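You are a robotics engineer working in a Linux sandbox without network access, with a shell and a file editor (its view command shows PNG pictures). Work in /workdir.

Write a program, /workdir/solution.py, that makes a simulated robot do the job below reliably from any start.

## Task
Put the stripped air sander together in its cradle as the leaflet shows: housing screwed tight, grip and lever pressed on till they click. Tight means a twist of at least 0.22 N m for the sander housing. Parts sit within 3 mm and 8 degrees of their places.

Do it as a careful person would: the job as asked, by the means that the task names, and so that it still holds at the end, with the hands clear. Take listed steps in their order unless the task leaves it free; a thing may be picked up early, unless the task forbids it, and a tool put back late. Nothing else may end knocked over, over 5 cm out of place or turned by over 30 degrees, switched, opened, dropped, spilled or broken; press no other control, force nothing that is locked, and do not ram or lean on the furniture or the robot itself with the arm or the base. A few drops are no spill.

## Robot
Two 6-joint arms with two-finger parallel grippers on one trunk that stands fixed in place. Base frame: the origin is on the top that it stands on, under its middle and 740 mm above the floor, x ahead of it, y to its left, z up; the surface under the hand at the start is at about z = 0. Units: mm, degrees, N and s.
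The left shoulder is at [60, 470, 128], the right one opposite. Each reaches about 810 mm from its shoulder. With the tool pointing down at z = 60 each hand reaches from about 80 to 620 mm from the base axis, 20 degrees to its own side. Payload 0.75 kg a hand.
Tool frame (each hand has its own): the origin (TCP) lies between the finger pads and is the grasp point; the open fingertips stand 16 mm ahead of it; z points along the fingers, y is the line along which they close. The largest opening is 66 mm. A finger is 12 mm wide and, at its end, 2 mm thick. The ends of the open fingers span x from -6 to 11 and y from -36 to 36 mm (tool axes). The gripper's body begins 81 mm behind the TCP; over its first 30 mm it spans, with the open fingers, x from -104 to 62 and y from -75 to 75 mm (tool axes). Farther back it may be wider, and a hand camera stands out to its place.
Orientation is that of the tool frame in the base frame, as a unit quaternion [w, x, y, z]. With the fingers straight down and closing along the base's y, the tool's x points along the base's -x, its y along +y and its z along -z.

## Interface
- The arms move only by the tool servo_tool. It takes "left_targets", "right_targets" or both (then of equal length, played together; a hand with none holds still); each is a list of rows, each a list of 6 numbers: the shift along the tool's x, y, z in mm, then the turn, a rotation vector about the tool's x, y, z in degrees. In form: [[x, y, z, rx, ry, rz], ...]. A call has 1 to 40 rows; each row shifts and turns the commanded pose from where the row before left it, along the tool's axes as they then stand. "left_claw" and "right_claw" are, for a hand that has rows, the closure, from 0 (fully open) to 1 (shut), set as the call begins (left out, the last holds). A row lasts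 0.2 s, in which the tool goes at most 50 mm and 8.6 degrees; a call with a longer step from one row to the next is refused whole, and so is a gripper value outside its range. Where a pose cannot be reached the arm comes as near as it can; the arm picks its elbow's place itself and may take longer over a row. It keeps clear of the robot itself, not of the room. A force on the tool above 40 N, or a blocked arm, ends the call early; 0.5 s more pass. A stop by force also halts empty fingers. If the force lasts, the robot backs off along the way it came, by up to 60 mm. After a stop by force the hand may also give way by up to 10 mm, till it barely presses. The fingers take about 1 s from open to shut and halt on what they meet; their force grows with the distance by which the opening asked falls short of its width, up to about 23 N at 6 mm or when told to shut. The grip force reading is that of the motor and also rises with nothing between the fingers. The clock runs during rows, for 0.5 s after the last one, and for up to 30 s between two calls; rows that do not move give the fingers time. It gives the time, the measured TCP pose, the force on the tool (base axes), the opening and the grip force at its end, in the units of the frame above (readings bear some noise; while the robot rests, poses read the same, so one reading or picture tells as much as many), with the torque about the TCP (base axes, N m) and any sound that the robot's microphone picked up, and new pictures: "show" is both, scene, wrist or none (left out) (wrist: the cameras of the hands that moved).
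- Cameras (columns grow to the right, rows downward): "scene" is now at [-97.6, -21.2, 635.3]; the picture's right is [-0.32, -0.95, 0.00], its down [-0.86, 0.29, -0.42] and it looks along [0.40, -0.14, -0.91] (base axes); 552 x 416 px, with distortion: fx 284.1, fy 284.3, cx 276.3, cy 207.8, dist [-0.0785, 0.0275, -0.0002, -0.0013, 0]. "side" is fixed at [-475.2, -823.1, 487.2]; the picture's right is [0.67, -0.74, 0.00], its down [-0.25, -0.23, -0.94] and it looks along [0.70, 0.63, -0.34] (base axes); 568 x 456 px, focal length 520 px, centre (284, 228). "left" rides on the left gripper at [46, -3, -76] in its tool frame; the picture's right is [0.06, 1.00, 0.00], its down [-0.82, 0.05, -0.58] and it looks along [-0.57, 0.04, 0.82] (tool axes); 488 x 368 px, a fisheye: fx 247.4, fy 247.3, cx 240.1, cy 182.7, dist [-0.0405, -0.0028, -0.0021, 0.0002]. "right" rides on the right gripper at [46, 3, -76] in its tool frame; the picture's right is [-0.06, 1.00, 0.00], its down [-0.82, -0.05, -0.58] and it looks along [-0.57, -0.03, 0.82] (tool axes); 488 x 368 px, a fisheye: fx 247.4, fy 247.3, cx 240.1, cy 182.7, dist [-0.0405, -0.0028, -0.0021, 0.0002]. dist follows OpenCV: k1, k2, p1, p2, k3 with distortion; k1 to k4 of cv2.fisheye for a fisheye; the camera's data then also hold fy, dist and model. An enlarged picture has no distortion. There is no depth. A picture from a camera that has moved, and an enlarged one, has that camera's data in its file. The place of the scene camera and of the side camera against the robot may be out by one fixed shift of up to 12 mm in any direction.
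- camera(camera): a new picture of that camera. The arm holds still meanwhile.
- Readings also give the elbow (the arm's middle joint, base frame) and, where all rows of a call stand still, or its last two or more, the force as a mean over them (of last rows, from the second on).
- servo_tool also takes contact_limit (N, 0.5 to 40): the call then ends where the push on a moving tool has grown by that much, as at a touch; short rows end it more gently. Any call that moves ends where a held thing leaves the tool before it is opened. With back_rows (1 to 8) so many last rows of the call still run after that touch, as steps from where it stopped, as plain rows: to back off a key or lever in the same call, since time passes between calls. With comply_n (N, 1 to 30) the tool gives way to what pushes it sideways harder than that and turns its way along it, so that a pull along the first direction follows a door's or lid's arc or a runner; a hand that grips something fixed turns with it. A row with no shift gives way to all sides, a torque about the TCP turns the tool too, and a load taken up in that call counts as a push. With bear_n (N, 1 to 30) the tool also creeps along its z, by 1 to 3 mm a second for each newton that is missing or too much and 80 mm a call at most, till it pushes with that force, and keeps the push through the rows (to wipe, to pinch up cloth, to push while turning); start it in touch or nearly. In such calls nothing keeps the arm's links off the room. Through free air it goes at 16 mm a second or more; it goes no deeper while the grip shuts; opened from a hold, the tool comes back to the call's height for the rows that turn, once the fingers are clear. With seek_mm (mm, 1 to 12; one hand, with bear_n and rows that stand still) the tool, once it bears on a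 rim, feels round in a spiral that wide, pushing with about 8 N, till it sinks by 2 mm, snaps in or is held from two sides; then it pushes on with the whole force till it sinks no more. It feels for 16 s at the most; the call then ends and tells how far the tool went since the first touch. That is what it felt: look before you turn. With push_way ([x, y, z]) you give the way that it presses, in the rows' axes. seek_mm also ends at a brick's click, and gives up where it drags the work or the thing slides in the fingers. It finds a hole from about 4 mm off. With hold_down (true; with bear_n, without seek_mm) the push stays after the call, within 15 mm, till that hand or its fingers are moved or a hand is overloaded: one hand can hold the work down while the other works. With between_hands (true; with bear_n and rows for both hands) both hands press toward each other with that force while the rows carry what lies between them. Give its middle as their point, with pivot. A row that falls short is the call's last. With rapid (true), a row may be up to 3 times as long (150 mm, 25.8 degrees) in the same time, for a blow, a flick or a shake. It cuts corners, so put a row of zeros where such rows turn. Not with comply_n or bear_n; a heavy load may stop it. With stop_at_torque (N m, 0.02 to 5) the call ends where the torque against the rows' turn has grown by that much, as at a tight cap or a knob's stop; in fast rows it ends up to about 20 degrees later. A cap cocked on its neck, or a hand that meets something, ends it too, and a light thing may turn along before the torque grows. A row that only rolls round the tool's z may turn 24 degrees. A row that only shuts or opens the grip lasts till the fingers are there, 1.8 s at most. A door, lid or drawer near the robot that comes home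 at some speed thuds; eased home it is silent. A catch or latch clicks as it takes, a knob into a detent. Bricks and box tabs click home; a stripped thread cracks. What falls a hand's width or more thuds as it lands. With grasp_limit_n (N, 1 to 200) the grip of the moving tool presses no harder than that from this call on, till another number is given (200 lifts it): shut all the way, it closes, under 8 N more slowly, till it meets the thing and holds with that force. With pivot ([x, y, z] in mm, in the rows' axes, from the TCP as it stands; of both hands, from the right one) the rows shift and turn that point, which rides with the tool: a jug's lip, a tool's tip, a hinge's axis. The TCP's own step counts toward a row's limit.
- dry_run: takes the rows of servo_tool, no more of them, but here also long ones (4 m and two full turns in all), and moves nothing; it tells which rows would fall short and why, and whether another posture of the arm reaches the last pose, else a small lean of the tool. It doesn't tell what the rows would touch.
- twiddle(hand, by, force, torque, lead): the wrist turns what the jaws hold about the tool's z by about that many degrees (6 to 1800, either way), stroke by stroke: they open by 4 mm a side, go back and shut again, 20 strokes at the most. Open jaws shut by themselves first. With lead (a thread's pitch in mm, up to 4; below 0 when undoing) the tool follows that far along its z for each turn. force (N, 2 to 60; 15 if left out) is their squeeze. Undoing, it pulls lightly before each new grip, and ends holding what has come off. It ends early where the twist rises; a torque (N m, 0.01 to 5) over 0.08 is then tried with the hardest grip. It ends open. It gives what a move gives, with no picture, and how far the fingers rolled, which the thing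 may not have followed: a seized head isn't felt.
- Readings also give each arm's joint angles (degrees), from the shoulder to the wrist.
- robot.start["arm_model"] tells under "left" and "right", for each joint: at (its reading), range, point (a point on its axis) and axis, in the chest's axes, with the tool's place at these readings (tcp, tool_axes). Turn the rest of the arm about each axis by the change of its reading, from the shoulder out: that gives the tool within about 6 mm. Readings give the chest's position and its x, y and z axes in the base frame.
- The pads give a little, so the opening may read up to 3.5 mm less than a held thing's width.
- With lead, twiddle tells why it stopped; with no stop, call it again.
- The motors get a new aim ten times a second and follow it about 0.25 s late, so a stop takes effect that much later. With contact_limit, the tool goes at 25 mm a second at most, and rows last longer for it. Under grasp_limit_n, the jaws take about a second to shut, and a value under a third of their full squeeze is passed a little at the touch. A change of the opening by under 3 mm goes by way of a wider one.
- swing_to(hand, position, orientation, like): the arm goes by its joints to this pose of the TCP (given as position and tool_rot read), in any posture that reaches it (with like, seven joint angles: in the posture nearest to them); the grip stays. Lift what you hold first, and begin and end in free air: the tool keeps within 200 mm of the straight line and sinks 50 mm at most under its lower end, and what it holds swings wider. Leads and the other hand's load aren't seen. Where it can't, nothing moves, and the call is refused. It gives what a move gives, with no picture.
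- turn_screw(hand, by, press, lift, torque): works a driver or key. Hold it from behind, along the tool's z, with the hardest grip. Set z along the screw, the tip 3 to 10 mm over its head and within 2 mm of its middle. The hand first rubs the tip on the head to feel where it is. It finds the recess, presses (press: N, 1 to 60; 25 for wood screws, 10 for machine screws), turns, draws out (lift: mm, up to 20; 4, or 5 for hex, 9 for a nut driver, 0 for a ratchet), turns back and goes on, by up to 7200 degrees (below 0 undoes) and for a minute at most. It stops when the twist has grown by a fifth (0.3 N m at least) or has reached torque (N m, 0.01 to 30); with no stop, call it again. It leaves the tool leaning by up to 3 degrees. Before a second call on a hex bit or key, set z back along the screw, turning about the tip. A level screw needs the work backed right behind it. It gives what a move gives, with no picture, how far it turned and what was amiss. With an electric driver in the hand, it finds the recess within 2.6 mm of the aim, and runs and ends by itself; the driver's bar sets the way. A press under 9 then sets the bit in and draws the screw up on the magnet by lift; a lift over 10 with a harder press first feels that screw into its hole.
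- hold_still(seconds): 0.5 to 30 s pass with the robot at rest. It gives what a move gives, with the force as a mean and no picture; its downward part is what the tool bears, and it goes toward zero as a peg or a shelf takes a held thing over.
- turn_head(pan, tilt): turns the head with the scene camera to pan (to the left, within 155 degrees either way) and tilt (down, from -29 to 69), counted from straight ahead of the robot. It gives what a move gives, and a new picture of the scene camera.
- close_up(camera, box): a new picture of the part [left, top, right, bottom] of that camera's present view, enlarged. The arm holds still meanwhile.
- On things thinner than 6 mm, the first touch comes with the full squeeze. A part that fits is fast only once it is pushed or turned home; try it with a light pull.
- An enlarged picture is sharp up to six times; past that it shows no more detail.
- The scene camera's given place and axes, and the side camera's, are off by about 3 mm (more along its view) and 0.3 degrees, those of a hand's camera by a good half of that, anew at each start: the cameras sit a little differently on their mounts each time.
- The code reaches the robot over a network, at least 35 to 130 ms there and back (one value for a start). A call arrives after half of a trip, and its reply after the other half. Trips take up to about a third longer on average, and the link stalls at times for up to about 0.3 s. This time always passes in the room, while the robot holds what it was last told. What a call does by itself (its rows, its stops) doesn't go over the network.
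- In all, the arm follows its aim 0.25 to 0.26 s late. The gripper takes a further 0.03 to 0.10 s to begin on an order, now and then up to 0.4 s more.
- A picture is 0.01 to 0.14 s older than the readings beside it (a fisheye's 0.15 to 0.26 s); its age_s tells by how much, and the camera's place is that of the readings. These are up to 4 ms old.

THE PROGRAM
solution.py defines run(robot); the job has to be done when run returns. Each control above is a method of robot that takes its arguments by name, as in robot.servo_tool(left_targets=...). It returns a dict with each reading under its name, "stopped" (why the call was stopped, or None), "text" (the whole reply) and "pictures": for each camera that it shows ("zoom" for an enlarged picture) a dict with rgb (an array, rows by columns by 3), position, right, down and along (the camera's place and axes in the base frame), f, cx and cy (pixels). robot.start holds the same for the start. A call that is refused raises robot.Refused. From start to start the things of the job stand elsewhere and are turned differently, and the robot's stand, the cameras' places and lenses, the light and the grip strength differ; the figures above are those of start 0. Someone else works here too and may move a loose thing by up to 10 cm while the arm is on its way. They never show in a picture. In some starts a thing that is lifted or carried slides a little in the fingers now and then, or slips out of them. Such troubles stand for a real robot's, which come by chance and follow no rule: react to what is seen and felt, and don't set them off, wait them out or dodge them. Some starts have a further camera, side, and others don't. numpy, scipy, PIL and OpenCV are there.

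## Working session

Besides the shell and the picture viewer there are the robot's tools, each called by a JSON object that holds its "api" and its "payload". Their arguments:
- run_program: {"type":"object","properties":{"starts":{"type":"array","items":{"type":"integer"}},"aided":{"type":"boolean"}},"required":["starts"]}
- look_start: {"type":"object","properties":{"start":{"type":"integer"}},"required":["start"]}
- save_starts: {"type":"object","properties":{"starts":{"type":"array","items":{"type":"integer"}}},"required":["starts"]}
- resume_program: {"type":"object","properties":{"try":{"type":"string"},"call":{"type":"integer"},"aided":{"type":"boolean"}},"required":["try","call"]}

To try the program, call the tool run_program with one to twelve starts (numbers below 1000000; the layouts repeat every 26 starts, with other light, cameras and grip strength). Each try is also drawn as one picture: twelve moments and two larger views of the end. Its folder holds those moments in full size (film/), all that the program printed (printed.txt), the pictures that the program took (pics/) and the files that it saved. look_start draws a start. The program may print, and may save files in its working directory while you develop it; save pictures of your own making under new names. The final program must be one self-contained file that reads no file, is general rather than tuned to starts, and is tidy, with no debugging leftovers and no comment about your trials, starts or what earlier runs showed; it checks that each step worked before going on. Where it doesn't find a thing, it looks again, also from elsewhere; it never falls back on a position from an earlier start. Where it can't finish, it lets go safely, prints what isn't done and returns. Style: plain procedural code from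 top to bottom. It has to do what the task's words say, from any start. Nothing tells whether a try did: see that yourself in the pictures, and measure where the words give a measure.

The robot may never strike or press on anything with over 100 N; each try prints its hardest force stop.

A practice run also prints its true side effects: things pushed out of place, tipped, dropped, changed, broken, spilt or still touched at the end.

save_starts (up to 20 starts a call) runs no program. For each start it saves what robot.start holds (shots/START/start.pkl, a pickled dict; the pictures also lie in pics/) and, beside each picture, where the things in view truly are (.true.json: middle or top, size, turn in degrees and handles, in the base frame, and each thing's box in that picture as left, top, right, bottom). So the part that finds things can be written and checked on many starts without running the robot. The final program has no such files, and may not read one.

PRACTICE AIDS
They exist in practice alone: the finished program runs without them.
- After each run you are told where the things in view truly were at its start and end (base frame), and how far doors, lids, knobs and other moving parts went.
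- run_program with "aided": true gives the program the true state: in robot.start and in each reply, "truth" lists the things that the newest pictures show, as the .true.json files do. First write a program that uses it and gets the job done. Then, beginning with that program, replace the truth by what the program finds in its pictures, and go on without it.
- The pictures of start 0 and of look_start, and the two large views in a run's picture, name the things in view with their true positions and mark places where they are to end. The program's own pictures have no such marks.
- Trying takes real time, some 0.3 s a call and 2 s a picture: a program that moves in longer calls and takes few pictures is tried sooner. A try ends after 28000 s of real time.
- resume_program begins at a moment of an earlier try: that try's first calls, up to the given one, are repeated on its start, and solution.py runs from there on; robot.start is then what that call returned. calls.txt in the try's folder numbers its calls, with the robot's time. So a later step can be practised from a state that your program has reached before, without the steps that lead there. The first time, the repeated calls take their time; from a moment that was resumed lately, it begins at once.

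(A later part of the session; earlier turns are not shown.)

```bash
cd /workdir && cat src/d_arm.py src/e_look.py src/f_survey.py
```

```text
# ---------------------------------------------------------------- moving an arm
# An arm is a dict: 'q' are its joint readings, 'told' is the pose it was last told to hold.  Its
# joints sag and stick, so the two differ by an amount that depends on the way the arm came.

FINGERTIPS = frame(p=TIP)
APPROACH = np.array([[-7, 10, 24], [-7, 10, 24], [-3, 4, 21], [0, 0, 18], [0, 0, 12], [0, 0, 6], [0, 0, 2], [0, 0, 0]])


class Mishap(Exception):
    """A try at a step has gone wrong."""


def new_arm(robot, hand):
    arm = {'robot': robot, 'hand': hand, 'errors': np.zeros(14), 'fix': np.zeros(6), 'lag': 0.0,
           'load': None, 'home': None, 'brought': None, 'snapped': False, 'lens': robot.start['pictures'][hand]}
    note(arm, robot.start)
    arm['mount'] = inv(forward(hand, arm['q'])) @ camera_pose(arm['lens'])
    return arm


def note(arm, reply):
    """Take over the readings of a reply; the tool's position refines the coarser joint angles."""
    hand = arm['hand']
    q = np.delete(np.array(reply[hand + '_joint angles'], float), 2)
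    J = jacobian(lambda a: forward(hand, a), q)[:3]
    miss = reply[hand + '_position'] - forward(hand, q)[:3, 3]
    arm['q'] = q + J.T @ np.linalg.solve(J @ J.T + 9 * np.eye(3), miss)
    arm['gap'] = reply[hand + '_finger_gap']
    arm['snapped'] |= 'snap' in reply['text'] or 'click' in reply['text']
    return reply


def levers(q):
    """How far the wrist is out from the shoulder and from the elbow, level."""
    fore = 300 * np.sin(np.radians(q[1] + q[2]))
    return (ry(q[1]) @ [60, 0, 300])[0] + fore, fore


def joint_errors(errors, q):
    return errors[:6] + np.r_[0, errors[6:8] * np.array(levers(q)) / 400, 0, 0, 0]


def model_pose(hand, errors, q):
    return forward(hand, q + joint_errors(errors, q)) @ frame(turn(errors[11:14]), errors[8:11])


def tool_pose(arm, q=None):
    """Where the tool truly is: the calibrated model with the correction from the last look."""
    return moved(model_pose(arm['hand'], arm['errors'], arm['q'] if q is None else q), arm['fix'])


def joints_for(arm, T):
    errors = arm['errors']
    q = inverse(arm['hand'], moved(T, -arm['fix']) @ inv(frame(turn(errors[11:14]), errors[8:11])))
    return q - joint_errors(errors, q - errors[:6])


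def command_for(arm, q, way=0):
    """The pose to command for joints that are to move up (1) or down (-1) to q, or to rest there (0)."""
    out, fore = levers(q)
    sag = np.array([0, 0.0026 * out, 0.0016 * fore, 0, 0.1, 0])
    stick = np.array([0.3, 0.1 + 0.0013 * out, 0.42, 0.2, 0.15, 0.4])
    return forward(arm['hand'], q - sag + way * stick)


def as_read(arm, step, point=FINGERTIPS):
    """A true step of a point of the tool, as a step of the tool in the arm's own reckoning."""
    goal = moved(tool_pose(arm) @ point, np.asarray(step, float)) @ inv(point)
    return between(*(forward(arm['hand'], joints_for(arm, T)) for T in (tool_pose(arm), goal)))


def cut_short(reply):
    return bool(reply['stopped']) or 'out of reach' in reply['text']


def send(arm, commands, opening=None, **options):
    """Play commanded poses, one a row where they are close enough; the fingers go to the opening meanwhile."""
    hand, rows = arm['hand'], []
    if opening is not None:
        options[hand + '_claw'] = float(np.clip(1 - opening / 66.4, 0, 1))
    for command in commands:
        start, whole = arm['told'], between(arm['told'], command)
        parts = int(max(norm(whole[:3]) / 48, norm(whole[3:]) / 8.4)) + 1
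        for k in range(1, parts + 1):
            step = inv(arm['told']) @ moved(start, whole * k / parts)
            row = np.r_[step[:3, 3].round(1), turn_vector(step).round(2)]
            arm['told'] = arm['told'] @ frame(turn(row[3:]), row[:3])
            rows.append(row.tolist())
    for first in range(0, len(rows), 40):
        reply = note(arm, arm['robot'].servo_tool(**{hand + '_targets': rows[first:first + 40]}, **options))
        if cut_short(reply):
            arm['told'], arm['adrift'] = command_for(arm, arm['q']), True
            break
    return reply


def swing(arm, T):
    """Go to a pose through free air; this also makes the arm's command known exactly."""
    q = joints_for(arm, T)
    told = command_for(arm, q)
    x, y, z, w = Rotation.from_matrix(told[:3, :3]).as_quat()
    note(arm, arm['robot'].swing_to(hand=arm['hand'], position=told[:3, 3].tolist(), orientation=[w, x, y, z],
                                    like=np.insert(q, 2, 0).tolist()))
    arm['told'], arm['adrift'] = told, False


def move(arm, *poses, pace=30, **options):
    """Take the fingertips along straight lines, at most about pace mm a row, easing in and out."""
    stops = [tool_pose(arm), *poses]
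    angles = [arm['q']] + [joints_for(arm, T) for T in poses]
    tips = np.array([apply(T, TIP) for T in stops])
    lengths = np.maximum(norm(np.diff(tips, axis=0), axis=1), 4.5 * abs(np.diff(angles, axis=0)).max(1))
    ends = np.r_[0, np.cumsum(lengths + 1e-6)]
    count = int(1.3 * ends[-1] / pace) + 2
    t = np.arange(1, count + 1) / count
    commands, last = [], arm['q']
    for at in ends[-1] * (0.4 * t + 0.6 * t * t * (3 - 2 * t)):
        k = min(np.searchsorted(ends, at), len(poses))
        share = (at - ends[k - 1]) / (ends[k] - ends[k - 1])
        R = tool_pose(arm, angles[k - 1] + share * (angles[k] - angles[k - 1]))[:3, :3]
        q = joints_for(arm, frame(R, tips[k - 1] + share * (tips[k] - tips[k - 1]) - R @ TIP))
        commands.append(command_for(arm, q, np.clip((q - last) / 0.05, -1, 1)))
        last = q
    return send(arm, commands + commands[-1:], **options)


def shift(arm, offsets, **options):
    """Play shifts from the present command, one a row, without any turn."""
    axes = np.array([as_read(arm, 10 * d)[:3] / 10 for d in np.eye(6)[:3]])
    return send(arm, [moved(arm['told'], np.r_[offset @ axes, 0, 0, 0]) for offset in np.array(offsets, float)], **options)


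def slide(arm, step, pace=5.0, **options):
    count = int(norm(step) / pace) + 1
    return shift(arm, np.outer(np.r_[1:count + 1, count] / count, step), **options)


def settle(arm, goal, point=FINGERTIPS, within=0.7, within_degrees=1.0, tries=7):
    """Bring a point of the tool to hover at goal.

    Each try comes in from the same side and from above, so the joints stick alike each time, and
    a descent from there runs straight.  The tool is turned no more than it has to be.
    """
    approach = APPROACH @ rz(bearing_from(arm['hand'], goal[:3, 3])).T
    q = joints_for(arm, raised(goal, 3) @ inv(point))
    aim = command_for(arm, q, np.sign(q - joints_for(arm, moved(goal, np.r_[approach[2], 0, 0, 0]) @ inv(point))))
    for k in range(tries):
        if send(arm, [moved(aim, np.r_[offset, 0, 0, 0]) for offset in approach])['stopped']:
            return False
        arm['lag'] += strain(arm)
        miss = between(tool_pose(arm) @ point, goal)
        level = norm(miss[3:]) < within_degrees * (1 + 0.25 * k)
        if level and norm(miss[:2]) < within * (1 + 0.1 * k) and -4 < miss[2] < 1.5:
            return True
        step = as_read(arm, np.r_[miss[:3] + UP, miss[3:] * (not level)], point) * (1 if k < 2 else 0.7)
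        aim = moved(aim, np.r_[step[:3], step[3:] * (not level)])
    return norm(miss[:2]) < 3 * within and abs(miss[2]) < 5 and norm(miss[3:]) < 4


def height(arm, point=FINGERTIPS):
    return (tool_pose(arm) @ point)[2, 3]


def strain(arm):
    """How much farther the command lies below the tool than in a free descent; 10 mm press with 3 N."""
    return forward(arm['hand'], arm['q'])[2, 3] - arm['told'][2, 3] - arm['lag']


def lower(arm, z, point=FINGERTIPS, push=5.0, stride=8.0):
    """Descend straight till a point of the tool is at height z; False if it is held up on the way."""
    while (left := height(arm, point) - z) > 0.5:
        if strain(arm) > push:
            return False
        step = min(max(left - 1.5, min(left, 1.5), 1.0), stride)
        if cut_short(slide(arm, -step * UP, pace=0.8 + step / 3)):
            return False
    return True


def ease(arm):
    """Take the push off, without lifting."""
    slide(arm, (max(strain(arm), 0) + 2) * UP)


def wiggle(arm, radius):
    angles = np.radians(np.arange(1, 16) * 60)
    size = radius * np.minimum(1, np.minimum(np.arange(1, 16) / 3, np.arange(14, -1, -1) / 6))
    shift(arm, np.c_[size * np.cos(angles), size * np.sin(angles), 0 * size])


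def roll(arm, angle, pace, **options):
    """Turn the tool about its own axis, sinking as the housing's thread does."""
    count = int(angle / pace) + 1
    turns = np.r_[1:count + 1, count] * angle / count
    return send(arm, [arm['told'] @ flat(z=1.5 * a / 360, yaw=a) for a in turns], **options)


def set_fingers(arm, opening):
    return send(arm, [arm['told']] * int(3 + abs(opening - arm['gap']) / 16), opening)


# ---------------------------------------------------------------- looking and calibrating

CALIBRATED = (1.5, 1.5, 1.5, 0.3, 0.3, 0.3)
RIGID = (0, 0, 0, 0, 0, 0)


def enlarge(robot, camera, lens, T, middle, radius):
    """A close-up of a ball in the camera's view."""
    height, width = lens['rgb'].shape[:2]
    pixels = project(lens, T, middle + apply(frame(T[:3, :3]), ring(radius, 0, n=12)))
    centre = (pixels.min(0) + pixels.max(0)) / 2
    half = np.clip(np.ptp(pixels, axis=0).max() / 2, 35, height / 2 - 1)
    centre = np.clip(centre, half, np.array([width, height]) - half)
    box = np.r_[centre - half, centre + half].astype(int).tolist()
    return robot.close_up(camera=camera, box=box)['pictures']['zoom']


def look(arm, *details):
    """A shot from the hand camera, with a close-up for each (point, radius)."""
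    robot, hand = arm['robot'], arm['hand']
    T = tool_pose(arm) @ arm['mount']
    views = [robot.camera(camera=hand)['pictures'][hand]]
    views += [enlarge(robot, hand, arm['lens'], T, np.asarray(point, float), radius) for point, radius in details]
    return {'views': views, 'T': T, 'slack': np.array(CALIBRATED)}


def hand_in(arm, shot):
    return {'kind': 'hand', 'model': hand_model(arm['gap']), 'T': shot['T'] @ inv(arm['mount']), 'slack': np.zeros(6)}


def believe(arm, shot):
    """Correct the arm's model so that it agrees with the camera pose that a fit has found."""
    arm['fix'] = between(model_pose(arm['hand'], arm['errors'], arm['q']), shot['T'] @ inv(arm['mount']))


def find_fingertips(arm):
    """The camera is not quite where it is said to be: measure it against the fingers."""
    shot = dict(look(arm, (apply(tool_pose(arm), TIP), 42)), slack=np.zeros(6))
    fingers = dict(hand_in(arm, shot), slack=np.array([4, 4, 4, 0, 0, 0.0]))
    fit(shot, [fingers], (4, 3, 2, 1, 0.5, 0.4, 0.4))
    if fingers['match'] > 0.6:
        arm['mount'] = inv(fingers['T']) @ shot['T']
    return fingers['match'] > 0.6


def viewpoint(point, yaw, lean, distance):
    """A tool pose from which the hand camera has a clear view of a point that far ahead."""
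    R = rz(yaw) @ ry(180 - lean)
    return frame(R, np.asarray(point, float) - R @ [8 - 0.17 * distance, 0, distance])


def sight_board(arm, kinds, T, spread):
    """Where the camera is against a board that should lie within spread of T; None if it isn't seen."""
    shot = look(arm, (T[:3, 3], 135))
    screens = [hand_in(arm, shot)]
    for _, guess in scan(shot['views'][0], shot['T'], kinds, T[:2, 3], spread, 3, yaw_of(T) + np.arange(-9, 10, 1.5))[:2]:
        trial = dict(shot, T=T @ inv(guess) @ shot['T'], slack=np.array([25, 25, 12, 4, 4, 4.0]))
        screens = [hand_in(arm, trial)]
        things = [body(kind, T) for kind in kinds]
        fit(trial, things, (10, 8, 6, 4, 3, 2, 1.2, 0.8, 0.8), screens)
        if things[0]['match'] > 0.7:
            return inv(T) @ trial['T']
    return None


def calibrate(arm, boards, sightings):
    """Find the joints' errors and the boards' places that explain all sightings (name, q, camera on board)."""
    names = sorted({name for name, _, _ in sightings})
    expected = np.r_[1, 1.5, 1.5, 2, 2, 2, 0.5, 0.5, 0.5, 0.5, 0.8, 0.2, 0.2, 0.2, [8, 8, 1] * len(names)]

    def placed(x):
        return {name: moved(boards[name], [dx, dy, 0, 0, 0, da]) for name, (dx, dy, da) in zip(names, x[14:].reshape(-1, 3))}

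    def misses(x):
        places = placed(x)
        steps = [between(model_pose(arm['hand'], x[:14], q) @ arm['mount'] @ inv(seen), places[name])
                 for name, q, seen in sightings]
        return np.r_[(np.array(steps) / [0.5, 0.5, 0.5, 0.2, 0.2, 0.15]).ravel(), x / expected]

    result = least_squares(misses, np.zeros(len(expected)), loss='soft_l1', f_scale=2, max_nfev=30)
    arm['errors'], arm['fix'] = result.x[:14], np.zeros(6)
    return placed(result.x)


# ---------------------------------------------------------------- finding the way about

PARKED = {'left': tool_at([300, 440, 260], -8), 'right': tool_at([300, -470, 290], 0)}
BOARDS = {'cradle': (['cradle', 'foot'], 360), 'tray': (['tray'], 180), 'holder': (['holder'], 180), 'rest': (['rest'], 180)}


def find_boards(robot):
    """The boards' places from the head camera, which turns to look again for any that it misses."""
    boards = {}
    for pan, tilt in ((-10, 62), (-35, 60), (25, 60)):
        view = robot.turn_head(pan=pan, tilt=tilt)['pictures']['scene']
        eye = camera_pose(view)
        for name, (kinds, period) in BOARDS.items():
            for _, rough in [] if name in boards else scan(view, eye, kinds, (250, -80), 480, 4, np.arange(0, period, 4))[:2]:
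                zoom = enlarge(robot, 'scene', view, eye, rough[:3, 3], 150)
                board = body(name, scan(zoom, eye, kinds, rough[:2, 3], 12, 3, np.arange(0, period, 2))[0][1], (8, 8, 0, 0, 0, 3))
                fit({'views': [view], 'T': eye, 'slack': np.zeros(6)}, [board], (6, 4, 4))
                if board['match'] > 0.55:
                    boards[name] = board['T']
                    break
        if len(boards) == len(BOARDS):
            return boards
    raise Mishap('cannot see the ' + ', '.join(name for name in BOARDS if name not in boards))


def lean_to_reach(hand, point):
    """How far the fingers must lean forward for the arm to work at a point, neither stretched nor cramped."""
    return float(np.interp(norm(point[:2] - shoulder(hand)[:2]), [115, 200, 525, 640], [-30, 0, 0, 30]))


def survey(arm, boards, views):
    """Calibrate an arm on views (board, turn, distance) of the boards; gives their places as this arm has them."""
    hand, sightings, places = arm['hand'], [], dict(boards)
    have_fingertips = False
    for name, roll, distance in views:
        middle = places[name][:3, 3]
        lean = lean_to_reach(hand, middle) * 1.2
        move(arm, viewpoint(middle, bearing_from(hand, middle) + roll, lean, distance), pace=36)
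        have_fingertips = have_fingertips or find_fingertips(arm)
        seen = sight_board(arm, BOARDS[name][0], places[name], 60)
        if seen is not None:
            sightings.append((name, arm['q'], seen))
            places.update(calibrate(arm, boards, sightings))
    if len(sightings) < 3 or not have_fingertips:
        raise Mishap(f'the {hand} hand camera cannot make out the boards')
    return places
```

```bash
cd /workdir && cat src/g_parts.py
```

```text
# ---------------------------------------------------------------- finding parts

def detail(thing):
    return apply(thing['T'], thing['model']['middle']), thing['model']['radius'] + 10


def loose(kind, T, sideways, up, tilt, twist):
    return body(kind, T, (sideways, sideways, up, tilt, tilt, twist * bool(MODELS[kind]['period'])))


def surroundings(arm, shot):
    return [hand_in(arm, shot), *(body(name, T) for name, T in arm['places'].items())]


def rusty(shot, points):
    """Which points show the vanes' colour."""
    view = shot['views'][-1]
    return sample(view, project(view, shot['T'], points[None]), 1)[0, :, 3] > 15


def is_there(shot, part, least):
    """Whether a fitted part is truly there: a vane tells by its colour, the two plates differ by the pocket."""
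    if 'vane' in part['kind']:
        return part['match'] > least and rusty(shot, apply(part['T'], ring(1, part['model']['height'], n=8))).mean() > 0.5
    if 'plate' in part['kind'] and part['match'] > least:
        plate = body('upper plate', part['T'])
        fit(shot, [plate], (1.0,))
        return (plate['matches'][1] > 0.45) == (part['kind'] == 'upper plate')
    return part['match'] > least


def confirm(arm, shot, kind, guess):
    """The pose of a part of this kind that a shot shows near a guess, or None."""
    part = loose(kind, guess, 3, 0.3, 0, 6)
    fit(shot, [part], (3, 2, 1.5, 1, 0.7), surroundings(arm, shot))
    return part['T'] if is_there(shot, part, 0.6) else None


def candidates(view, eye, kind, middle, levels):
    """Scores and poses of what looks like a part of this kind, on any of these levels near middle."""
    yaws = np.arange(0, MODELS[kind]['period'] or 1, 6)
    return [found for z in levels for found in scan(view, eye, [kind], middle, 135, 1.5, yaws, z)[:3] if found[0] > 0.3]


def look_down(arm, point):
    hand = arm['hand']
    view = viewpoint(point, bearing_from(hand, point), lean_to_reach(hand, point), 185)
    move(arm, raised(tool_pose(arm), 10), view, pace=40, opening=66)
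    if arm['adrift']:
        swing(arm, view)
    return dict(look(arm, (point, 135)), slack=np.zeros(6))


def park(arm):
    if norm(tool_pose(arm)[:3, 3] - PARKED[arm['hand']][:3, 3]) > 40:
        move(arm, raised(tool_pose(arm), max(10, 200 - height(arm))), PARKED[arm['hand']], pace=40)
        swing(arm, PARKED[arm['hand']])


def likely_places(arm, kind, levels):
    """Look over the whole table with the head camera; gives places that may hold the part, best first."""
    robot, found = arm['robot'], []
    park(arm)
    view = robot.turn_head(pan=-10, tilt=62)['pictures']['scene']
    eye = camera_pose(view)
    for x, y in itertools.product((110, 350), (-500, -260, -20, 220)):
        zoom = enlarge(robot, 'scene', view, eye, np.array([x, y, 20.0]), 165)
        found += candidates(zoom, eye, kind, (x, y), levels)
    places = []
    for _, T in sorted(found, key=lambda pair: -pair[0]):
        if all(norm(T[:3, 3] - place) > 70 for place in places):
            places.append(T[:3, 3])
    return places[:4]


def find(arm, kind, levels, hints=()):
    """The pose of a part that stands on one of these levels; looks first at the hints, then everywhere."""
    for places in hints, None:
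        for place in likely_places(arm, kind, levels) if places is None else places:
            shot = look_down(arm, np.r_[place[:2], levels[0] + 10])
            for z in levels:
                for _, guess in candidates(shot['views'][-1], shot['T'], kind, place, [z]):
                    if (T := confirm(arm, shot, kind, guess)) is not None:
                        return T
    raise Mishap(f'cannot find the {kind}')


def find_holder(arm):
    """Look at the vane holder and note where it is now; gives the shot."""
    places = arm['places']
    shot = look_down(arm, places['holder'][:3, 3])
    for _, guess in scan(shot['views'][0], shot['T'], ['holder'], places['holder'][:2, 3], 130, 3, np.arange(0, 180, 3))[:2]:
        holder = loose('holder', guess, 5, 0, 0, 3)
        fit(shot, [holder], (5, 3, 2, 1, 0.8), [hand_in(arm, shot)])
        if holder['match'] > 0.7:
            places['holder'] = holder['T']
            return shot
    raise Mishap('cannot find the vane holder')


def find_vane(arm):
    """Of the vanes in the holder, the one that is farthest from the shoulder."""
    shot = find_holder(arm)
    stands = [arm['places']['holder'] @ flat(x, 0, 10) for x in range(-64, 65, 32)]
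    for stand in sorted(stands, key=lambda T: -norm(T[:3, 3] - shoulder(arm['hand']))):
        if (T := confirm(arm, shot, 'vane', stand)) is not None:
            return T
    raise Mishap('cannot find a vane')


def measure(arm, kind, T):
    """Where a part that should be near T truly is."""
    part = loose(kind, T, 4, 0.5, 5, 4) if kind == 'vane' else loose(kind, T, 4, 2, 0, 5)
    shot = dict(look(arm, detail(part)), slack=np.zeros(6))
    fit(shot, [part], (4, 3, 2, 1, 0.6, 0.4, 0.4), surroundings(arm, shot))
    if not is_there(shot, part, 0.5):
        raise Mishap(f'the {kind} is no longer where it was')
    return part['T']


def facing(kind, T, yaw):
    """Of the poses in which a part looks the same as in T, the one turned nearest to yaw."""
    period = MODELS[kind]['period']
    return T @ flat(yaw=yaw - yaw_of(T) - (wrap(yaw - yaw_of(T), period) if period else 0))


def upright(T, z):
    """T set upright about the point of its axis at height z."""
    return flat(*apply(T, [0, 0, z]) - z * UP, yaw_of(T))


# ---------------------------------------------------------------- handling parts
# A grasp is the tool's pose in the frame of a part.  arm['load'] is the kind of part in the fingers and
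# arm['held'] its pose in the tool frame.  built holds the kind and the pose on the cradle of each part of the work.

SNAP_FITS = ('grip', 'lever')
SLIPS = ((0, 0), (4, 0), (8, 0), (-4, 0), (0, 9), (0, -9), (4, 9), (4, -9))
RESTS = sorted(itertools.product((0, 4, 9, 15, 22, 30, 38), (0, 5, -5, 10)), key=np.count_nonzero)


def holding(arm):
    width = MODELS[arm['load']]['width'] if arm['load'] else np.inf
    return max(width - 4.5, 0.8) < arm['gap'] < width + 1.5


def take_hold(arm, kind, T, grasp):
    """Come down on a part that stands at T and shut the fingers on it."""
    tips = T @ grasp @ FINGERTIPS
    if settle(arm, raised(tips, T[2, 3] + MODELS[kind]['height'] + 10 - tips[2, 3]), within=1.0):
        lower(arm, tips[2, 3])
    if height(arm) > tips[2, 3] + 3:
        raise Mishap(f'cannot get the fingers round the {kind}')
    ease(arm)
    set_fingers(arm, 0)
    arm['load'], arm['held'] = kind, inv(tool_pose(arm)) @ T
    if not holding(arm):
        raise Mishap(f'the fingers have missed the {kind}')


def reach_for(arm, kind, T, grasp):
    """Go to a thing that was seen at T, measure it from close by and take hold of it; gives its pose."""
    shape, level = MODELS[kind], apply(grasp, TIP)[2]
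    over = raised(upright(T, level) @ grasp, shape['height'] - level + 15)
    move(arm, raised(over, 30), over, pace=40, opening=shape['width'] + 12)
    T = upright(measure(arm, kind, T), level)
    take_hold(arm, kind, T, grasp)
    return T


def drag(arm, kind, T, grasp, step):
    reach_for(arm, kind, T, grasp)
    move(arm, moved(tool_pose(arm), np.r_[step, 0, 0, 0]), pace=4)
    let_go(arm, 80)


def pick(arm, kind, T, grasp):
    T = reach_for(arm, kind, T, grasp)
    if T[2, 3] < 30:
        arm['home'] = T
    move(arm, raised(tool_pose(arm), 55), pace=10)
    if not holding(arm):
        raise Mishap(f'the {kind} has slipped out of the fingers')


def best_fit(shot, parts, screens):
    """Fit guesses at a part, the likeliest first, till one is good; gives the best."""
    best = None
    for part in parts:
        fit(shot, [part], (3, 2, 1, 0.6, 0.4, 0.4), screens)
        if best is None or part['match'] > best['match'] + 0.03:
            best = part
        if best['match'] > part['model']['good']:
            break
    return best


def sight_work(arm, built, guide, part):
    """Take a shot of the work and of a part at it; correct the arm's model, the foot's pose and the guide's.

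    Gives the shot and what may hide the part in it.
    """
    cradle = body('cradle', arm['places']['cradle'])
    work = {name: body(kind, cradle['T'] @ T) for name, (kind, T) in built.items()}
    for name in {'foot', guide}:
        work[name]['slack'] = np.array([1, 1, 0, 0, 0, 0.7] if name == 'foot' else [1, 1, 1, 0, 0, 4.0])
    marks = [cradle, *(thing for thing in work.values() if thing['slack'].any())]
    shot = look(arm, (cradle['T'][:3, 3] + 30 * UP, 110), detail(part))
    fit(shot, marks, (4, 3, 2, 1, 0.6, 0.5), [hand_in(arm, shot), part, *(t for t in work.values() if not t['slack'].any())])
    if cradle['match'] < 0.5:
        raise Mishap('cannot make out the cradle')
    believe(arm, shot)
    shot['slack'] = np.zeros(6)
    if guide == 'rotor' and work[guide]['match'] < 0.75:
        turned = (dict(work[guide], T=work[guide]['T'] @ flat(yaw=yaw)) for yaw in (0, 12, -12, 24, -24, 36))
        work[guide] = best_fit(shot, turned, [hand_in(arm, shot), part, work['foot']])
    for name in {'foot', guide}:
        if work[name]['match'] > 0.5:
            built[name] = (built[name][0], inv(cradle['T']) @ work[name]['T'])
    return shot, [hand_in(arm, shot), *work.values()]


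def placed(arm, built, name):
    return arm['places']['cradle'] @ built[name][1]


def check_held(arm, built, guide):
    """Measure where the tool is against the work, and how the part sits in the fingers."""
    kind = arm['load']
    if not holding(arm):
        raise Mishap(f'the {kind} has slipped out of the fingers')
    shot, screens = sight_work(arm, built, guide, body(kind, tool_pose(arm) @ arm['held']))
    tips = tool_pose(arm) @ FINGERTIPS
    guesses = (raised(tips @ frame(ry(tilt), -TIP @ ry(tilt).T) @ arm['held'], -drop)
               for drop, tilt in SLIPS if kind != 'vane' or not tilt)
    part = best_fit(shot, (loose(kind, T, 2, 1.5, 3, 3) for T in guesses), [dict(screens[0], model=hand_model(arm['gap'] + 2.6))])
    if part['match'] < 0.65 * part['model']['good']:
        raise Mishap(f'cannot make out the {kind} in the fingers')
    arm['held'] = inv(tool_pose(arm)) @ part['T']


def inspect(arm, kind, built, guide, seat, grasp):
    """Where a part that should be at seat, on the guide, truly is; None if it isn't on the work."""
    T = placed(arm, built, guide) @ seat
    view = raised(T @ grasp, max(118, T[2, 3] + MODELS[kind]['height'] + 22) - apply(T @ grasp, TIP)[2])
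    if norm(between(tool_pose(arm), view)) > 12:
        move(arm, raised(tool_pose(arm), max(0, apply(view, TIP)[2] - height(arm))), raised(view, 10), view)
    shot, screens = sight_work(arm, built, guide, body(kind, T))
    T = placed(arm, built, guide) @ seat
    part = best_fit(shot, (loose(kind, T @ flat(z=z, yaw=yaw), 1, 3, 2, 5) for z, yaw in RESTS), screens)
    return part['T'] if is_there(shot, part, 0.55) and part['T'][2, 3] > T[2, 3] - 4 else None


def feed(arm, z):
    """Lower the held part to about height z, wiggling it where it catches."""
    for push, radius in ((4, 3), (7, 5), (10, 0)):
        if lower(arm, z, arm['held'], push, 3.5) or height(arm, arm['held']) < z + 2.5 or arm['snapped']:
            return True
        if radius:
            wiggle(arm, radius)
    return False


def press_home(arm):
    """Press the held part on till it is heard to snap in."""
    for _ in range(7):
        if arm['snapped'] or strain(arm) > 11 or slide(arm, -2 * UP, pace=1.5)['stopped']:
            break
    return arm['snapped']


def insert(arm, built, guide, seat, entry, end):
    """Bring the held part over its seat on the guide, and down from height entry, where it meets the work, to end."""
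    def hovering(clear):
        T = placed(arm, built, guide) @ seat
        return raised(T, entry + clear - T[2, 3])

    kind, high = arm['load'], hovering(15) @ inv(arm['held'])
    move(arm, raised(tool_pose(arm), max(0, high[2, 3] - 10 - tool_pose(arm)[2, 3])), raised(high, 15), high)
    for _ in range(4):
        check_held(arm, built, guide)
        if settle(arm, hovering(4), arm['held']) and feed(arm, end) and (kind not in SNAP_FITS or press_home(arm)):
            return
        ease(arm)
        move(arm, raised(tool_pose(arm), 18 + entry - height(arm, arm['held'])), pace=10)
    raise Mishap(f'the {kind} does not go in')


def let_go(arm, z):
    """Open the fingers a little and draw them straight up to height z."""
    width = max(arm['gap'], MODELS[arm['load']]['width'] if arm['load'] else 0)
    ease(arm)
    set_fingers(arm, width + np.clip(width, 5, 8))
    arm['load'] = None
    move(arm, raised(tool_pose(arm), max(z - height(arm), 2)), pace=10)


def free_hand(arm):
    """After a mishap: put a part that is still held back where it came from, and withdraw the arm."""
    if holding(arm) and arm['home'] is not None:
        over = raised(arm['home'], 30) @ inv(arm['held'])
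        move(arm, raised(tool_pose(arm), 20), raised(over, 80), over)
        settle(arm, raised(arm['home'], 10), arm['held'])
        feed(arm, arm['home'][2, 3])
    let_go(arm, 150)
    park(arm)


def sits_right(kind, T, goal):
    limits = (2.5, 2.5, 3, 8, 8, 12) if kind == 'vane' else (2, 2, 1.6, 3, 3, 7)
    return T is not None and kind not in SNAP_FITS and (abs(between(goal, T)) < limits).all()


def install(arm, built, name, kind, guide, seat, grasp, entry, end, levels=(), hints=(), yaw=None):
    """One try at fetching a part and putting it at seat, on the guide; an earlier try may have left it on the work.

    The hand takes it facing yaw, or else straight ahead, as nearly as the part allows.
    """
    T = inspect(arm, kind, built, guide, seat, grasp) if arm['brought'] == name else None
    if not sits_right(kind, T, placed(arm, built, guide) @ seat):
        if T is None:
            T = find_vane(arm) if kind == 'vane' else find(arm, kind, levels, hints)
            T = facing(kind, T, (bearing_from(arm['hand'], T[:3, 3]) if yaw is None else yaw) - wrap(yaw_of(grasp) + 180))
        pick(arm, kind, T, grasp)
        arm['brought'], arm['snapped'] = name, False
        insert(arm, built, guide, seat, entry, end)
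        let_go(arm, max(118, end + MODELS[kind]['height'] + 20))
        if kind in SNAP_FITS:
            T = placed(arm, built, guide) @ seat
        elif not sits_right(kind, T := inspect(arm, kind, built, guide, seat, grasp), placed(arm, built, guide) @ seat):
            raise Mishap(f'the {kind} does not sit right')
    built[name], arm['home'], arm['snapped'] = (kind, inv(arm['places']['cradle']) @ T), None, False


def clear_of(floor, grasp):
    """The least height of a part at which the fingers that hold it stay clear of a floor."""
    return floor + 1.5 - apply(grasp, TIP)[2] + 5 * abs(grasp[2, 0])
```

```bash
cd /workdir && cat src/h_job.py src/x_dev.py build.py p.sh ed.py
```

```text
# ---------------------------------------------------------------- the job
# Heights are those over the table.  The bench holds both arms and what has been built.

def take_turn(bench, hand):
    """Park the other arm; gives the arm that is to work."""
    park(bench['left' if hand == 'right' else 'right'])
    bench['working'] = hand
    return bench[hand]


def get_bearings(bench, name):
    for hand in SIDE:
        swing(bench[hand], PARKED[hand])
    boards = find_boards(bench['robot'])
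    arm = take_turn(bench, 'right')
    arm['places'] = survey(arm, boards, [('rest', 0, 190), ('holder', 0, 170), ('cradle', 100, 170),
                                         ('cradle', 0, 200), ('cradle', -100, 170)])
    arm = take_turn(bench, 'left')
    arm['places'] = survey(arm, boards, [('tray', -60, 170), ('cradle', 0, 200), ('cradle', 20, 150), ('tray', 0, 210)])


def stack_part(bench, name, kind, z, entry, depth, floor):
    """Take a motor part from the tray, depth below its top, and put it on the foot with its bottom at z."""
    arm, built = take_turn(bench, 'left'), bench['built']
    T = placed(arm, built, 'foot') @ flat(z=z)
    tip = T[:3, 3] + (MODELS[kind]['height'] - depth) * UP
    grasp = inv(T) @ tool_at(tip, bearing_from('left', tip), lean_to_reach('left', tip))
    install(arm, built, name, kind, 'foot', flat(z=z), grasp, entry, max(z + 0.5, clear_of(floor, grasp)),
            (18, 12, 0), [arm['places'][board][:3, 3] for board in ('tray', 'cradle')])


def prepare_vanes(bench, name):
    """Choose the order of the rotor's slots, and slide the holder out a little if it is too near the shoulder."""
    arm = take_turn(bench, 'right')
    rotor = placed(arm, bench['built'], 'rotor')
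    bench['slots'] = sorted(SLOTS, key=lambda a: -abs(wrap(yaw_of(rotor) + a - bearing_from('right', rotor[:3, 3]))))
    find_holder(arm)
    T = facing('holder', arm['places']['holder'], bearing_from('right', arm['places']['holder'][:3, 3]))
    travel = min(150 - norm((apply(T, [-64, 0, 0]) - shoulder('right'))[:2]), 34)
    on_cradle = inv(arm['places']['cradle']) @ T
    while travel > 0 and (abs(apply(on_cradle, corners(0, 80 + travel, -20, 20, 0))[:, :2]) < (99, 84)).all(1).any():
        travel -= 2
    if travel > 10:
        drag(arm, 'holder', T, tool_at([0, 0, 7], 0, lean_to_reach('right', T[:3, 3])), travel * T[:3, 0])


def fit_vane(bench, name, number):
    """The slot that points back at the arm comes first: its vane is held with the fingers leaning the other way."""
    arm, angle = take_turn(bench, 'right'), bench['slots'][number]
    way = 1 if number else -1
    seat = flat(yaw=angle) @ flat(12.1 if np.cos(np.radians(angle)) > 0.5 else 12.5, yaw=90 * (1 - way))
    grasp = tool_at([2 * way, 0, 15.5], 0, -15 if number else 10)
    install(arm, bench['built'], name, 'vane', 'rotor', seat, grasp, 79, clear_of(79.5, grasp))


def housing_grasp(yaw):
    """A grasp with the wrist's axis on the housing's."""
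    return tool_at(rz(yaw) @ [-TIP[0], 0, 48], yaw)


def set_housing(bench, name):
    """The thread takes three whole turns, so the housing is set on facing the way that it is to end."""
    arm = take_turn(bench, 'right')
    install(arm, bench['built'], name, 'housing', 'foot', flat(z=44), housing_grasp(180), 93, 43, (0,))


def tighten_housing(bench, name):
    """Turn the housing, stroke by stroke, till the twist has built up; the wrist's own friction is taken off."""
    arm, built = take_turn(bench, 'right'), bench['built']
    work, idle, twists = {'foot': built['foot']}, [0.11], [0, 0]
    for _ in range(9):
        seat = inv(work['foot'][1]) @ built['housing'][1]
        T = placed(arm, built, 'housing')
        grasp = housing_grasp(bearing_from('right', T[:3, 3]) + (130 if min(twists[-2:]) < TWIST else 0) - yaw_of(T))
        if (T := inspect(arm, 'housing', work, 'foot', seat, grasp)) is None:
            raise Mishap('cannot make out the housing')
        built.update(work, housing=('housing', inv(arm['places']['cradle']) @ T))
        if min(twists[-2:]) >= TWIST:
            if T[2, 3] > 41.3:
                raise Mishap('the housing binds before it is down')
            return
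        take_hold(arm, 'housing', upright(T, 48), grasp)
        reply, twists = roll(arm, 135 - arm['q'][5], 8, stop_at_torque=0.15), [0, 0]
        if not reply['stopped']:
            idle.append(reply[arm['hand'] + '_moment'][2])
        while reply['stopped'] and len(twists) < 13 and min(twists[-2:]) < TWIST + 0.08:
            twists.append(roll(arm, 2.7, 1)[arm['hand'] + '_moment'][2] - np.median(idle))
        built['housing'] = ('housing', inv(arm['places']['cradle']) @ tool_pose(arm) @ arm['held'])
        let_go(arm, T[2, 3] + 86)
    raise Mishap('the housing does not get tight')


def find_lever(arm):
    """The lever's pose, and the way that a hand has to face beside it."""
    T = find(arm, 'lever', (13,), [arm['places']['rest'][:3, 3]])
    return T, wrap(yaw_of(T) + 90, 180)


def fit_grip(bench, name):
    """The fingers keep clear of the lever beside the grip, and the hand of the leaflet behind it."""
    arm, built = take_turn(bench, 'right'), bench['built']
    housing, (lever, across) = placed(arm, built, 'housing'), find_lever(arm)
    seat = flat(z=58, yaw=bearing_from('right', housing[:3, 3]) - yaw_of(housing))
    install(arm, built, name, 'grip', 'housing', seat, tool_at([1.7, 0, 8], 0), housing[2, 3] + 64, housing[2, 3] + 59.5,
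            (14, 12, 0), [lever[:3, 3], housing[:3, 3]], across + np.copysign(30, across))


def prepare_lever(bench, name):
    """If the lever is too near the shoulder, slide its rest out a little by the collar that bore the grip."""
    arm = take_turn(bench, 'right')
    lever, across = find_lever(arm)
    out = (apply(lever, [36, 0, 0]) - shoulder('right')) * [1, 1, 0]
    if norm(out) < 176:
        collar = facing('collar', find(arm, 'collar', (11.2,), [lever[:3, 3]]), across)
        drag(arm, 'collar', collar, tool_at([0, 0, 2], 0), out / norm(out) * min(188 - norm(out), 36))


def fit_lever(bench, name):
    arm, built = take_turn(bench, 'right'), bench['built']
    housing = placed(arm, built, 'housing')
    install(arm, built, name, 'lever', 'housing', flat(20.7, 0, 38.3), tool_at([36, 0, 12], 180), housing[2, 3] + 45,
            housing[2, 3] + 39.5, (13,), [arm['places']['rest'][:3, 3], housing[:3, 3]])


TWIST = 0.28        # N m; a margin over what the task calls tight
STEPS = [
    ('survey', get_bearings),
    ('lower bearing', stack_part, 'bearing', 44, 94, 3.5, 46.3),
    ('lower plate', stack_part, 'lower plate', 48, 94, 9, 48),
    ('cylinder', stack_part, 'cylinder', 57, 86, 14, 57),
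    ('rotor', stack_part, 'rotor', 57, 94, 6, 79),
    ('vane holder', prepare_vanes),
    *((f'vane {number + 1}', fit_vane, number) for number in range(5)),
    ('upper plate', stack_part, 'upper plate', 79, 94, 8, 79),
    ('upper bearing', stack_part, 'bearing', 84, 94, 3.5, 86.5),
    ('housing', set_housing),
    ('tightening the housing', tighten_housing),
    ('grip', fit_grip),
    ('lever rest', prepare_lever),
    ('lever', fit_lever),
]


def try_step(bench, name, step, *details):
    for _ in range(6):
        try:
            step(bench, name, *details)
            return True
        except (Mishap, bench['robot'].Refused) as mishap:
            print(f'{name}: {mishap}')
            free_hand(bench[bench['working']])
    return False


def run(robot):
    bench = {'robot': robot, 'left': new_arm(robot, 'left'), 'right': new_arm(robot, 'right'), 'working': 'right',
             'built': {'foot': ('foot', np.eye(4))}}
    for number, step in enumerate(STEPS):
        if not try_step(bench, *step):
            print('Not done: ' + ', '.join(name for name, *_ in STEPS[number:]))
            break
    else:
        print('The sander is assembled.')
    for hand in SIDE:
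        park(bench[hand])
import pickle, time, base64, zlib
from PIL import Image
np.set_printoptions(precision=2,suppress=True,linewidth=200)
DEV=dict(n=0,calls=0,log=[],t=0,tag='')
_fit=fit
def slim(shot): return dict(shot,views=[{k:v for k,v in w.items() if isinstance(k,str)} for w in shot['views']])
def bare(t): return {k:v for k,v in t.items() if k!='model'}
def fit(shot,things,reaches,screens=()):
    before=dict(shot=slim(shot),things=[bare(t) for t in things],reaches=reaches,screens=[bare(t) for t in screens],tag=DEV['tag'],gap=DEV.get('gap'),call=DEV['calls'])
    _fit(shot,things,reaches,screens)
    DEV['n']+=1; name=f"f{DEV['n']:03d}_{things[-1]['kind'].replace(' ','')}"
    before['after']=dict(T=shot['T'],things=[bare(t) for t in things]); pickle.dump(before,open(name+'.pkl','wb'))
    print(f"   [{name} c{DEV['calls']}]",between(before['shot']['T'],shot['T']) if shot['slack'].any() else '',*[f"{t['kind']} m{t['match']:.2f}/{t['seen']} {between(b['T'],t['T']) if t['slack'].any() else ''}" for t,b in zip(things,before['things'])])
_hand_model=hand_model
def hand_model(gap): DEV['gap']=gap; return _hand_model(gap)
_settle=settle
def settle(arm,goal,point=FINGERTIPS,*a,**k):
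    c=DEV['calls']; DEV['watch']=(arm,goal,point,[]); ok=_settle(arm,goal,point,*a,**k); W=DEV.pop('watch')[3]
    print(f"   settle c{DEV['calls']} {ok}",*[w[:3].round(1) for w in W],W[-1][3:].round(1)); DEV['goal']=goal; return ok
_note=note
def note(arm,reply):
    r=_note(arm,reply)
    if 'watch' in DEV: a,g,p,W=DEV['watch']; W.append(between(g,tool_pose(a)@p))
    return r
_lower=lower
def lower(arm,z,point=FINGERTIPS,*a,**k):
    g=DEV.get('goal',tool_pose(arm)@point); g=raised(g,z-g[2,3]); DEV['watch']=(arm,g,point,[]); ok=_lower(arm,z,point,*a,**k); W=DEV.pop('watch')[3]
    print(f"   lower to {z:.1f} c{DEV['calls']} {ok}",*[w[:3].round(1) for w in W],W[-1][3:].round(1) if W else '','F',DEV['last'].get(arm['hand']+'_force')); return ok
class Spy:
    def __init__(s,r): s.r=r; s.start=r.start; s.Refused=r.Refused
    def __getattr__(s,name):
        def call(**kw):
            DEV['calls']+=1; r=getattr(s.r,name)(**kw); DEV['t']=r.get('time_s',DEV['t'])
            if 'time_s' in r and 'left_force' in r: DEV['last']=r
            if 'truth' in r: DEV['truth']=r['truth']
            extra=[l for l in r['text'].split('\n') if not l.startswith(('time_s','left_','right_','chest','head pan','taken','left joints allow','right joints allow'))]
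            if extra and name not in('camera','close_up'): print(f"   <{name} c{DEV['calls']}>",*extra,sep=' | ')
            return r
        return call
def snap(name,camera,point,radius):
    r=DEV['robot']; v=r.camera(camera=camera)['pictures'][camera]
    Image.fromarray(enlarge(r,camera,v,camera_pose(v),np.array(point,float),radius)['rgb']).save(name+'.png')
def keep(bench,k):
    def strip(a): return {x:(dict(y,rgb=y['rgb']*0) if x=='lens' else y) for x,y in a.items() if x!='robot'}
    pickle.dump((k,DEV['calls'],{x:(strip(y) if x in SIDE else y) for x,y in bench.items() if x!='robot'}),open(f'state_{k}.pkl','wb')); print(f"== step {k} at call {DEV['calls']} t {DEV['t']}")
def logged(name,show):
    f=globals()[name]
    def g(*a,**k):
        r=f(*a,**k); print(f"   {name} c{DEV['calls']}",show(r,*a)); return r
    globals()[name]=g
logged('take_hold',lambda r,arm,*a:arm['gap'])
logged('check_held',lambda r,arm,*a:(arm['held'][:3,3],arm['held'][2,:3],arm['gap']))
logged('inspect',lambda r,arm,kind,built,guide,seat,grasp:(kind,None if r is None else between(placed(arm,built,guide)@seat,r),None if r is None else between(placed(arm,built,'foot'),r)[[2,5]]))
logged('roll',lambda r,arm,*a:(round(arm['q'][5],1),r['right_moment'][2]))
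logged('wiggle',lambda r,arm,*a:a)
logged('press_home',lambda r,arm:(r,round(height(arm,arm['held']),1),DEV['last']['right_force']))
_try=try_step
if RESUME is not None:
    def new_arm(robot,hand): return {'robot':robot}
NAMES=[s[0] for s in STEPS]; DEV['sum']=[]
def try_step(bench,name,step,*details):
    k=NAMES.index(name)
    if RESUME is not None and 'resumed' not in DEV:
        DEV['resumed'],DEV['calls'],old=pickle.loads(zlib.decompress(base64.b64decode(RESUME))); DEV['last']=bench['robot'].start
        for x,y in old.items():
            if x in SIDE: bench[x].update(y)
            else: bench[x]=y
    if k<DEV.get('resumed',0) or (k and ONLY is not None and k not in ONLY): return True
    keep(bench,k)
    def spy(*a):
        try: return step(*a)
        except Exception as e: DEV['sum'].append(f"{name} c{DEV['calls']}: {e}"); raise
    return _try(bench,name,spy,*details)
_run=run
def run(robot):
    t0=time.time(); DEV['robot']=Spy(robot)
    try: _run(DEV['robot'])
    except Exception as e:
        import traceback; tb=traceback.extract_tb(e.__traceback__); DEV['sum'].append(f"FAILED {e!r} {[(f.name,f.lineno) for f in tb[2:]]}")
    print(' '*2600); print('real',round(time.time()-t0),'|',' | '.join(DEV['sum'])[:900])
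"""python3 build.py [job.py ...] [final] [state.pkl] [only=1,2,3]"""
import sys,glob,base64,zlib,pickle
args=sys.argv[1:]; final='final' in args; extra=[a for a in args if a.endswith('.py')]
s=''.join(open(f).read() for f in sorted(glob.glob('src/[a-h]_*.py'))+extra)
if not final:
    st=[a for a in args if a.endswith('.pkl')]; only=[a[5:] for a in args if a.startswith('only=')]
    s+='\nRESUME='+(repr(base64.b64encode(zlib.compress(open(st[0],'rb').read()))) if st else 'None')+'\nONLY='+(f'[{only[0]}]' if only else 'None')+'\n'+open('src/x_dev.py').read()
    if st: print('resume at call',pickle.load(open(st[0],'rb'))[1])
open('solution.py','w').write(s); compile(s,'solution.py','exec'); print(len(s.split('\n')),'lines')
#!/bin/bash
# p.sh run start [from-step] : compact print
grep -v '^$\|^~~' runs/$1_start$2/printed.txt | sed -n "/== step ${3:-0} /,\$p" | cut -c1-${4:-230}
def sub(f,a,b):
    f='/workdir/src/'+f; s=open(f).read(); assert s.count(a)==1,(f,a,s.count(a)); open(f,'w').write(s.replace(a,b))
def redo(f,start,end,new):
    f='/workdir/src/'+f; s=open(f).read(); a=s.index(start); b=s.index(end,a+1) if end else len(s); open(f,'w').write(s[:a]+new+s[b:])
```

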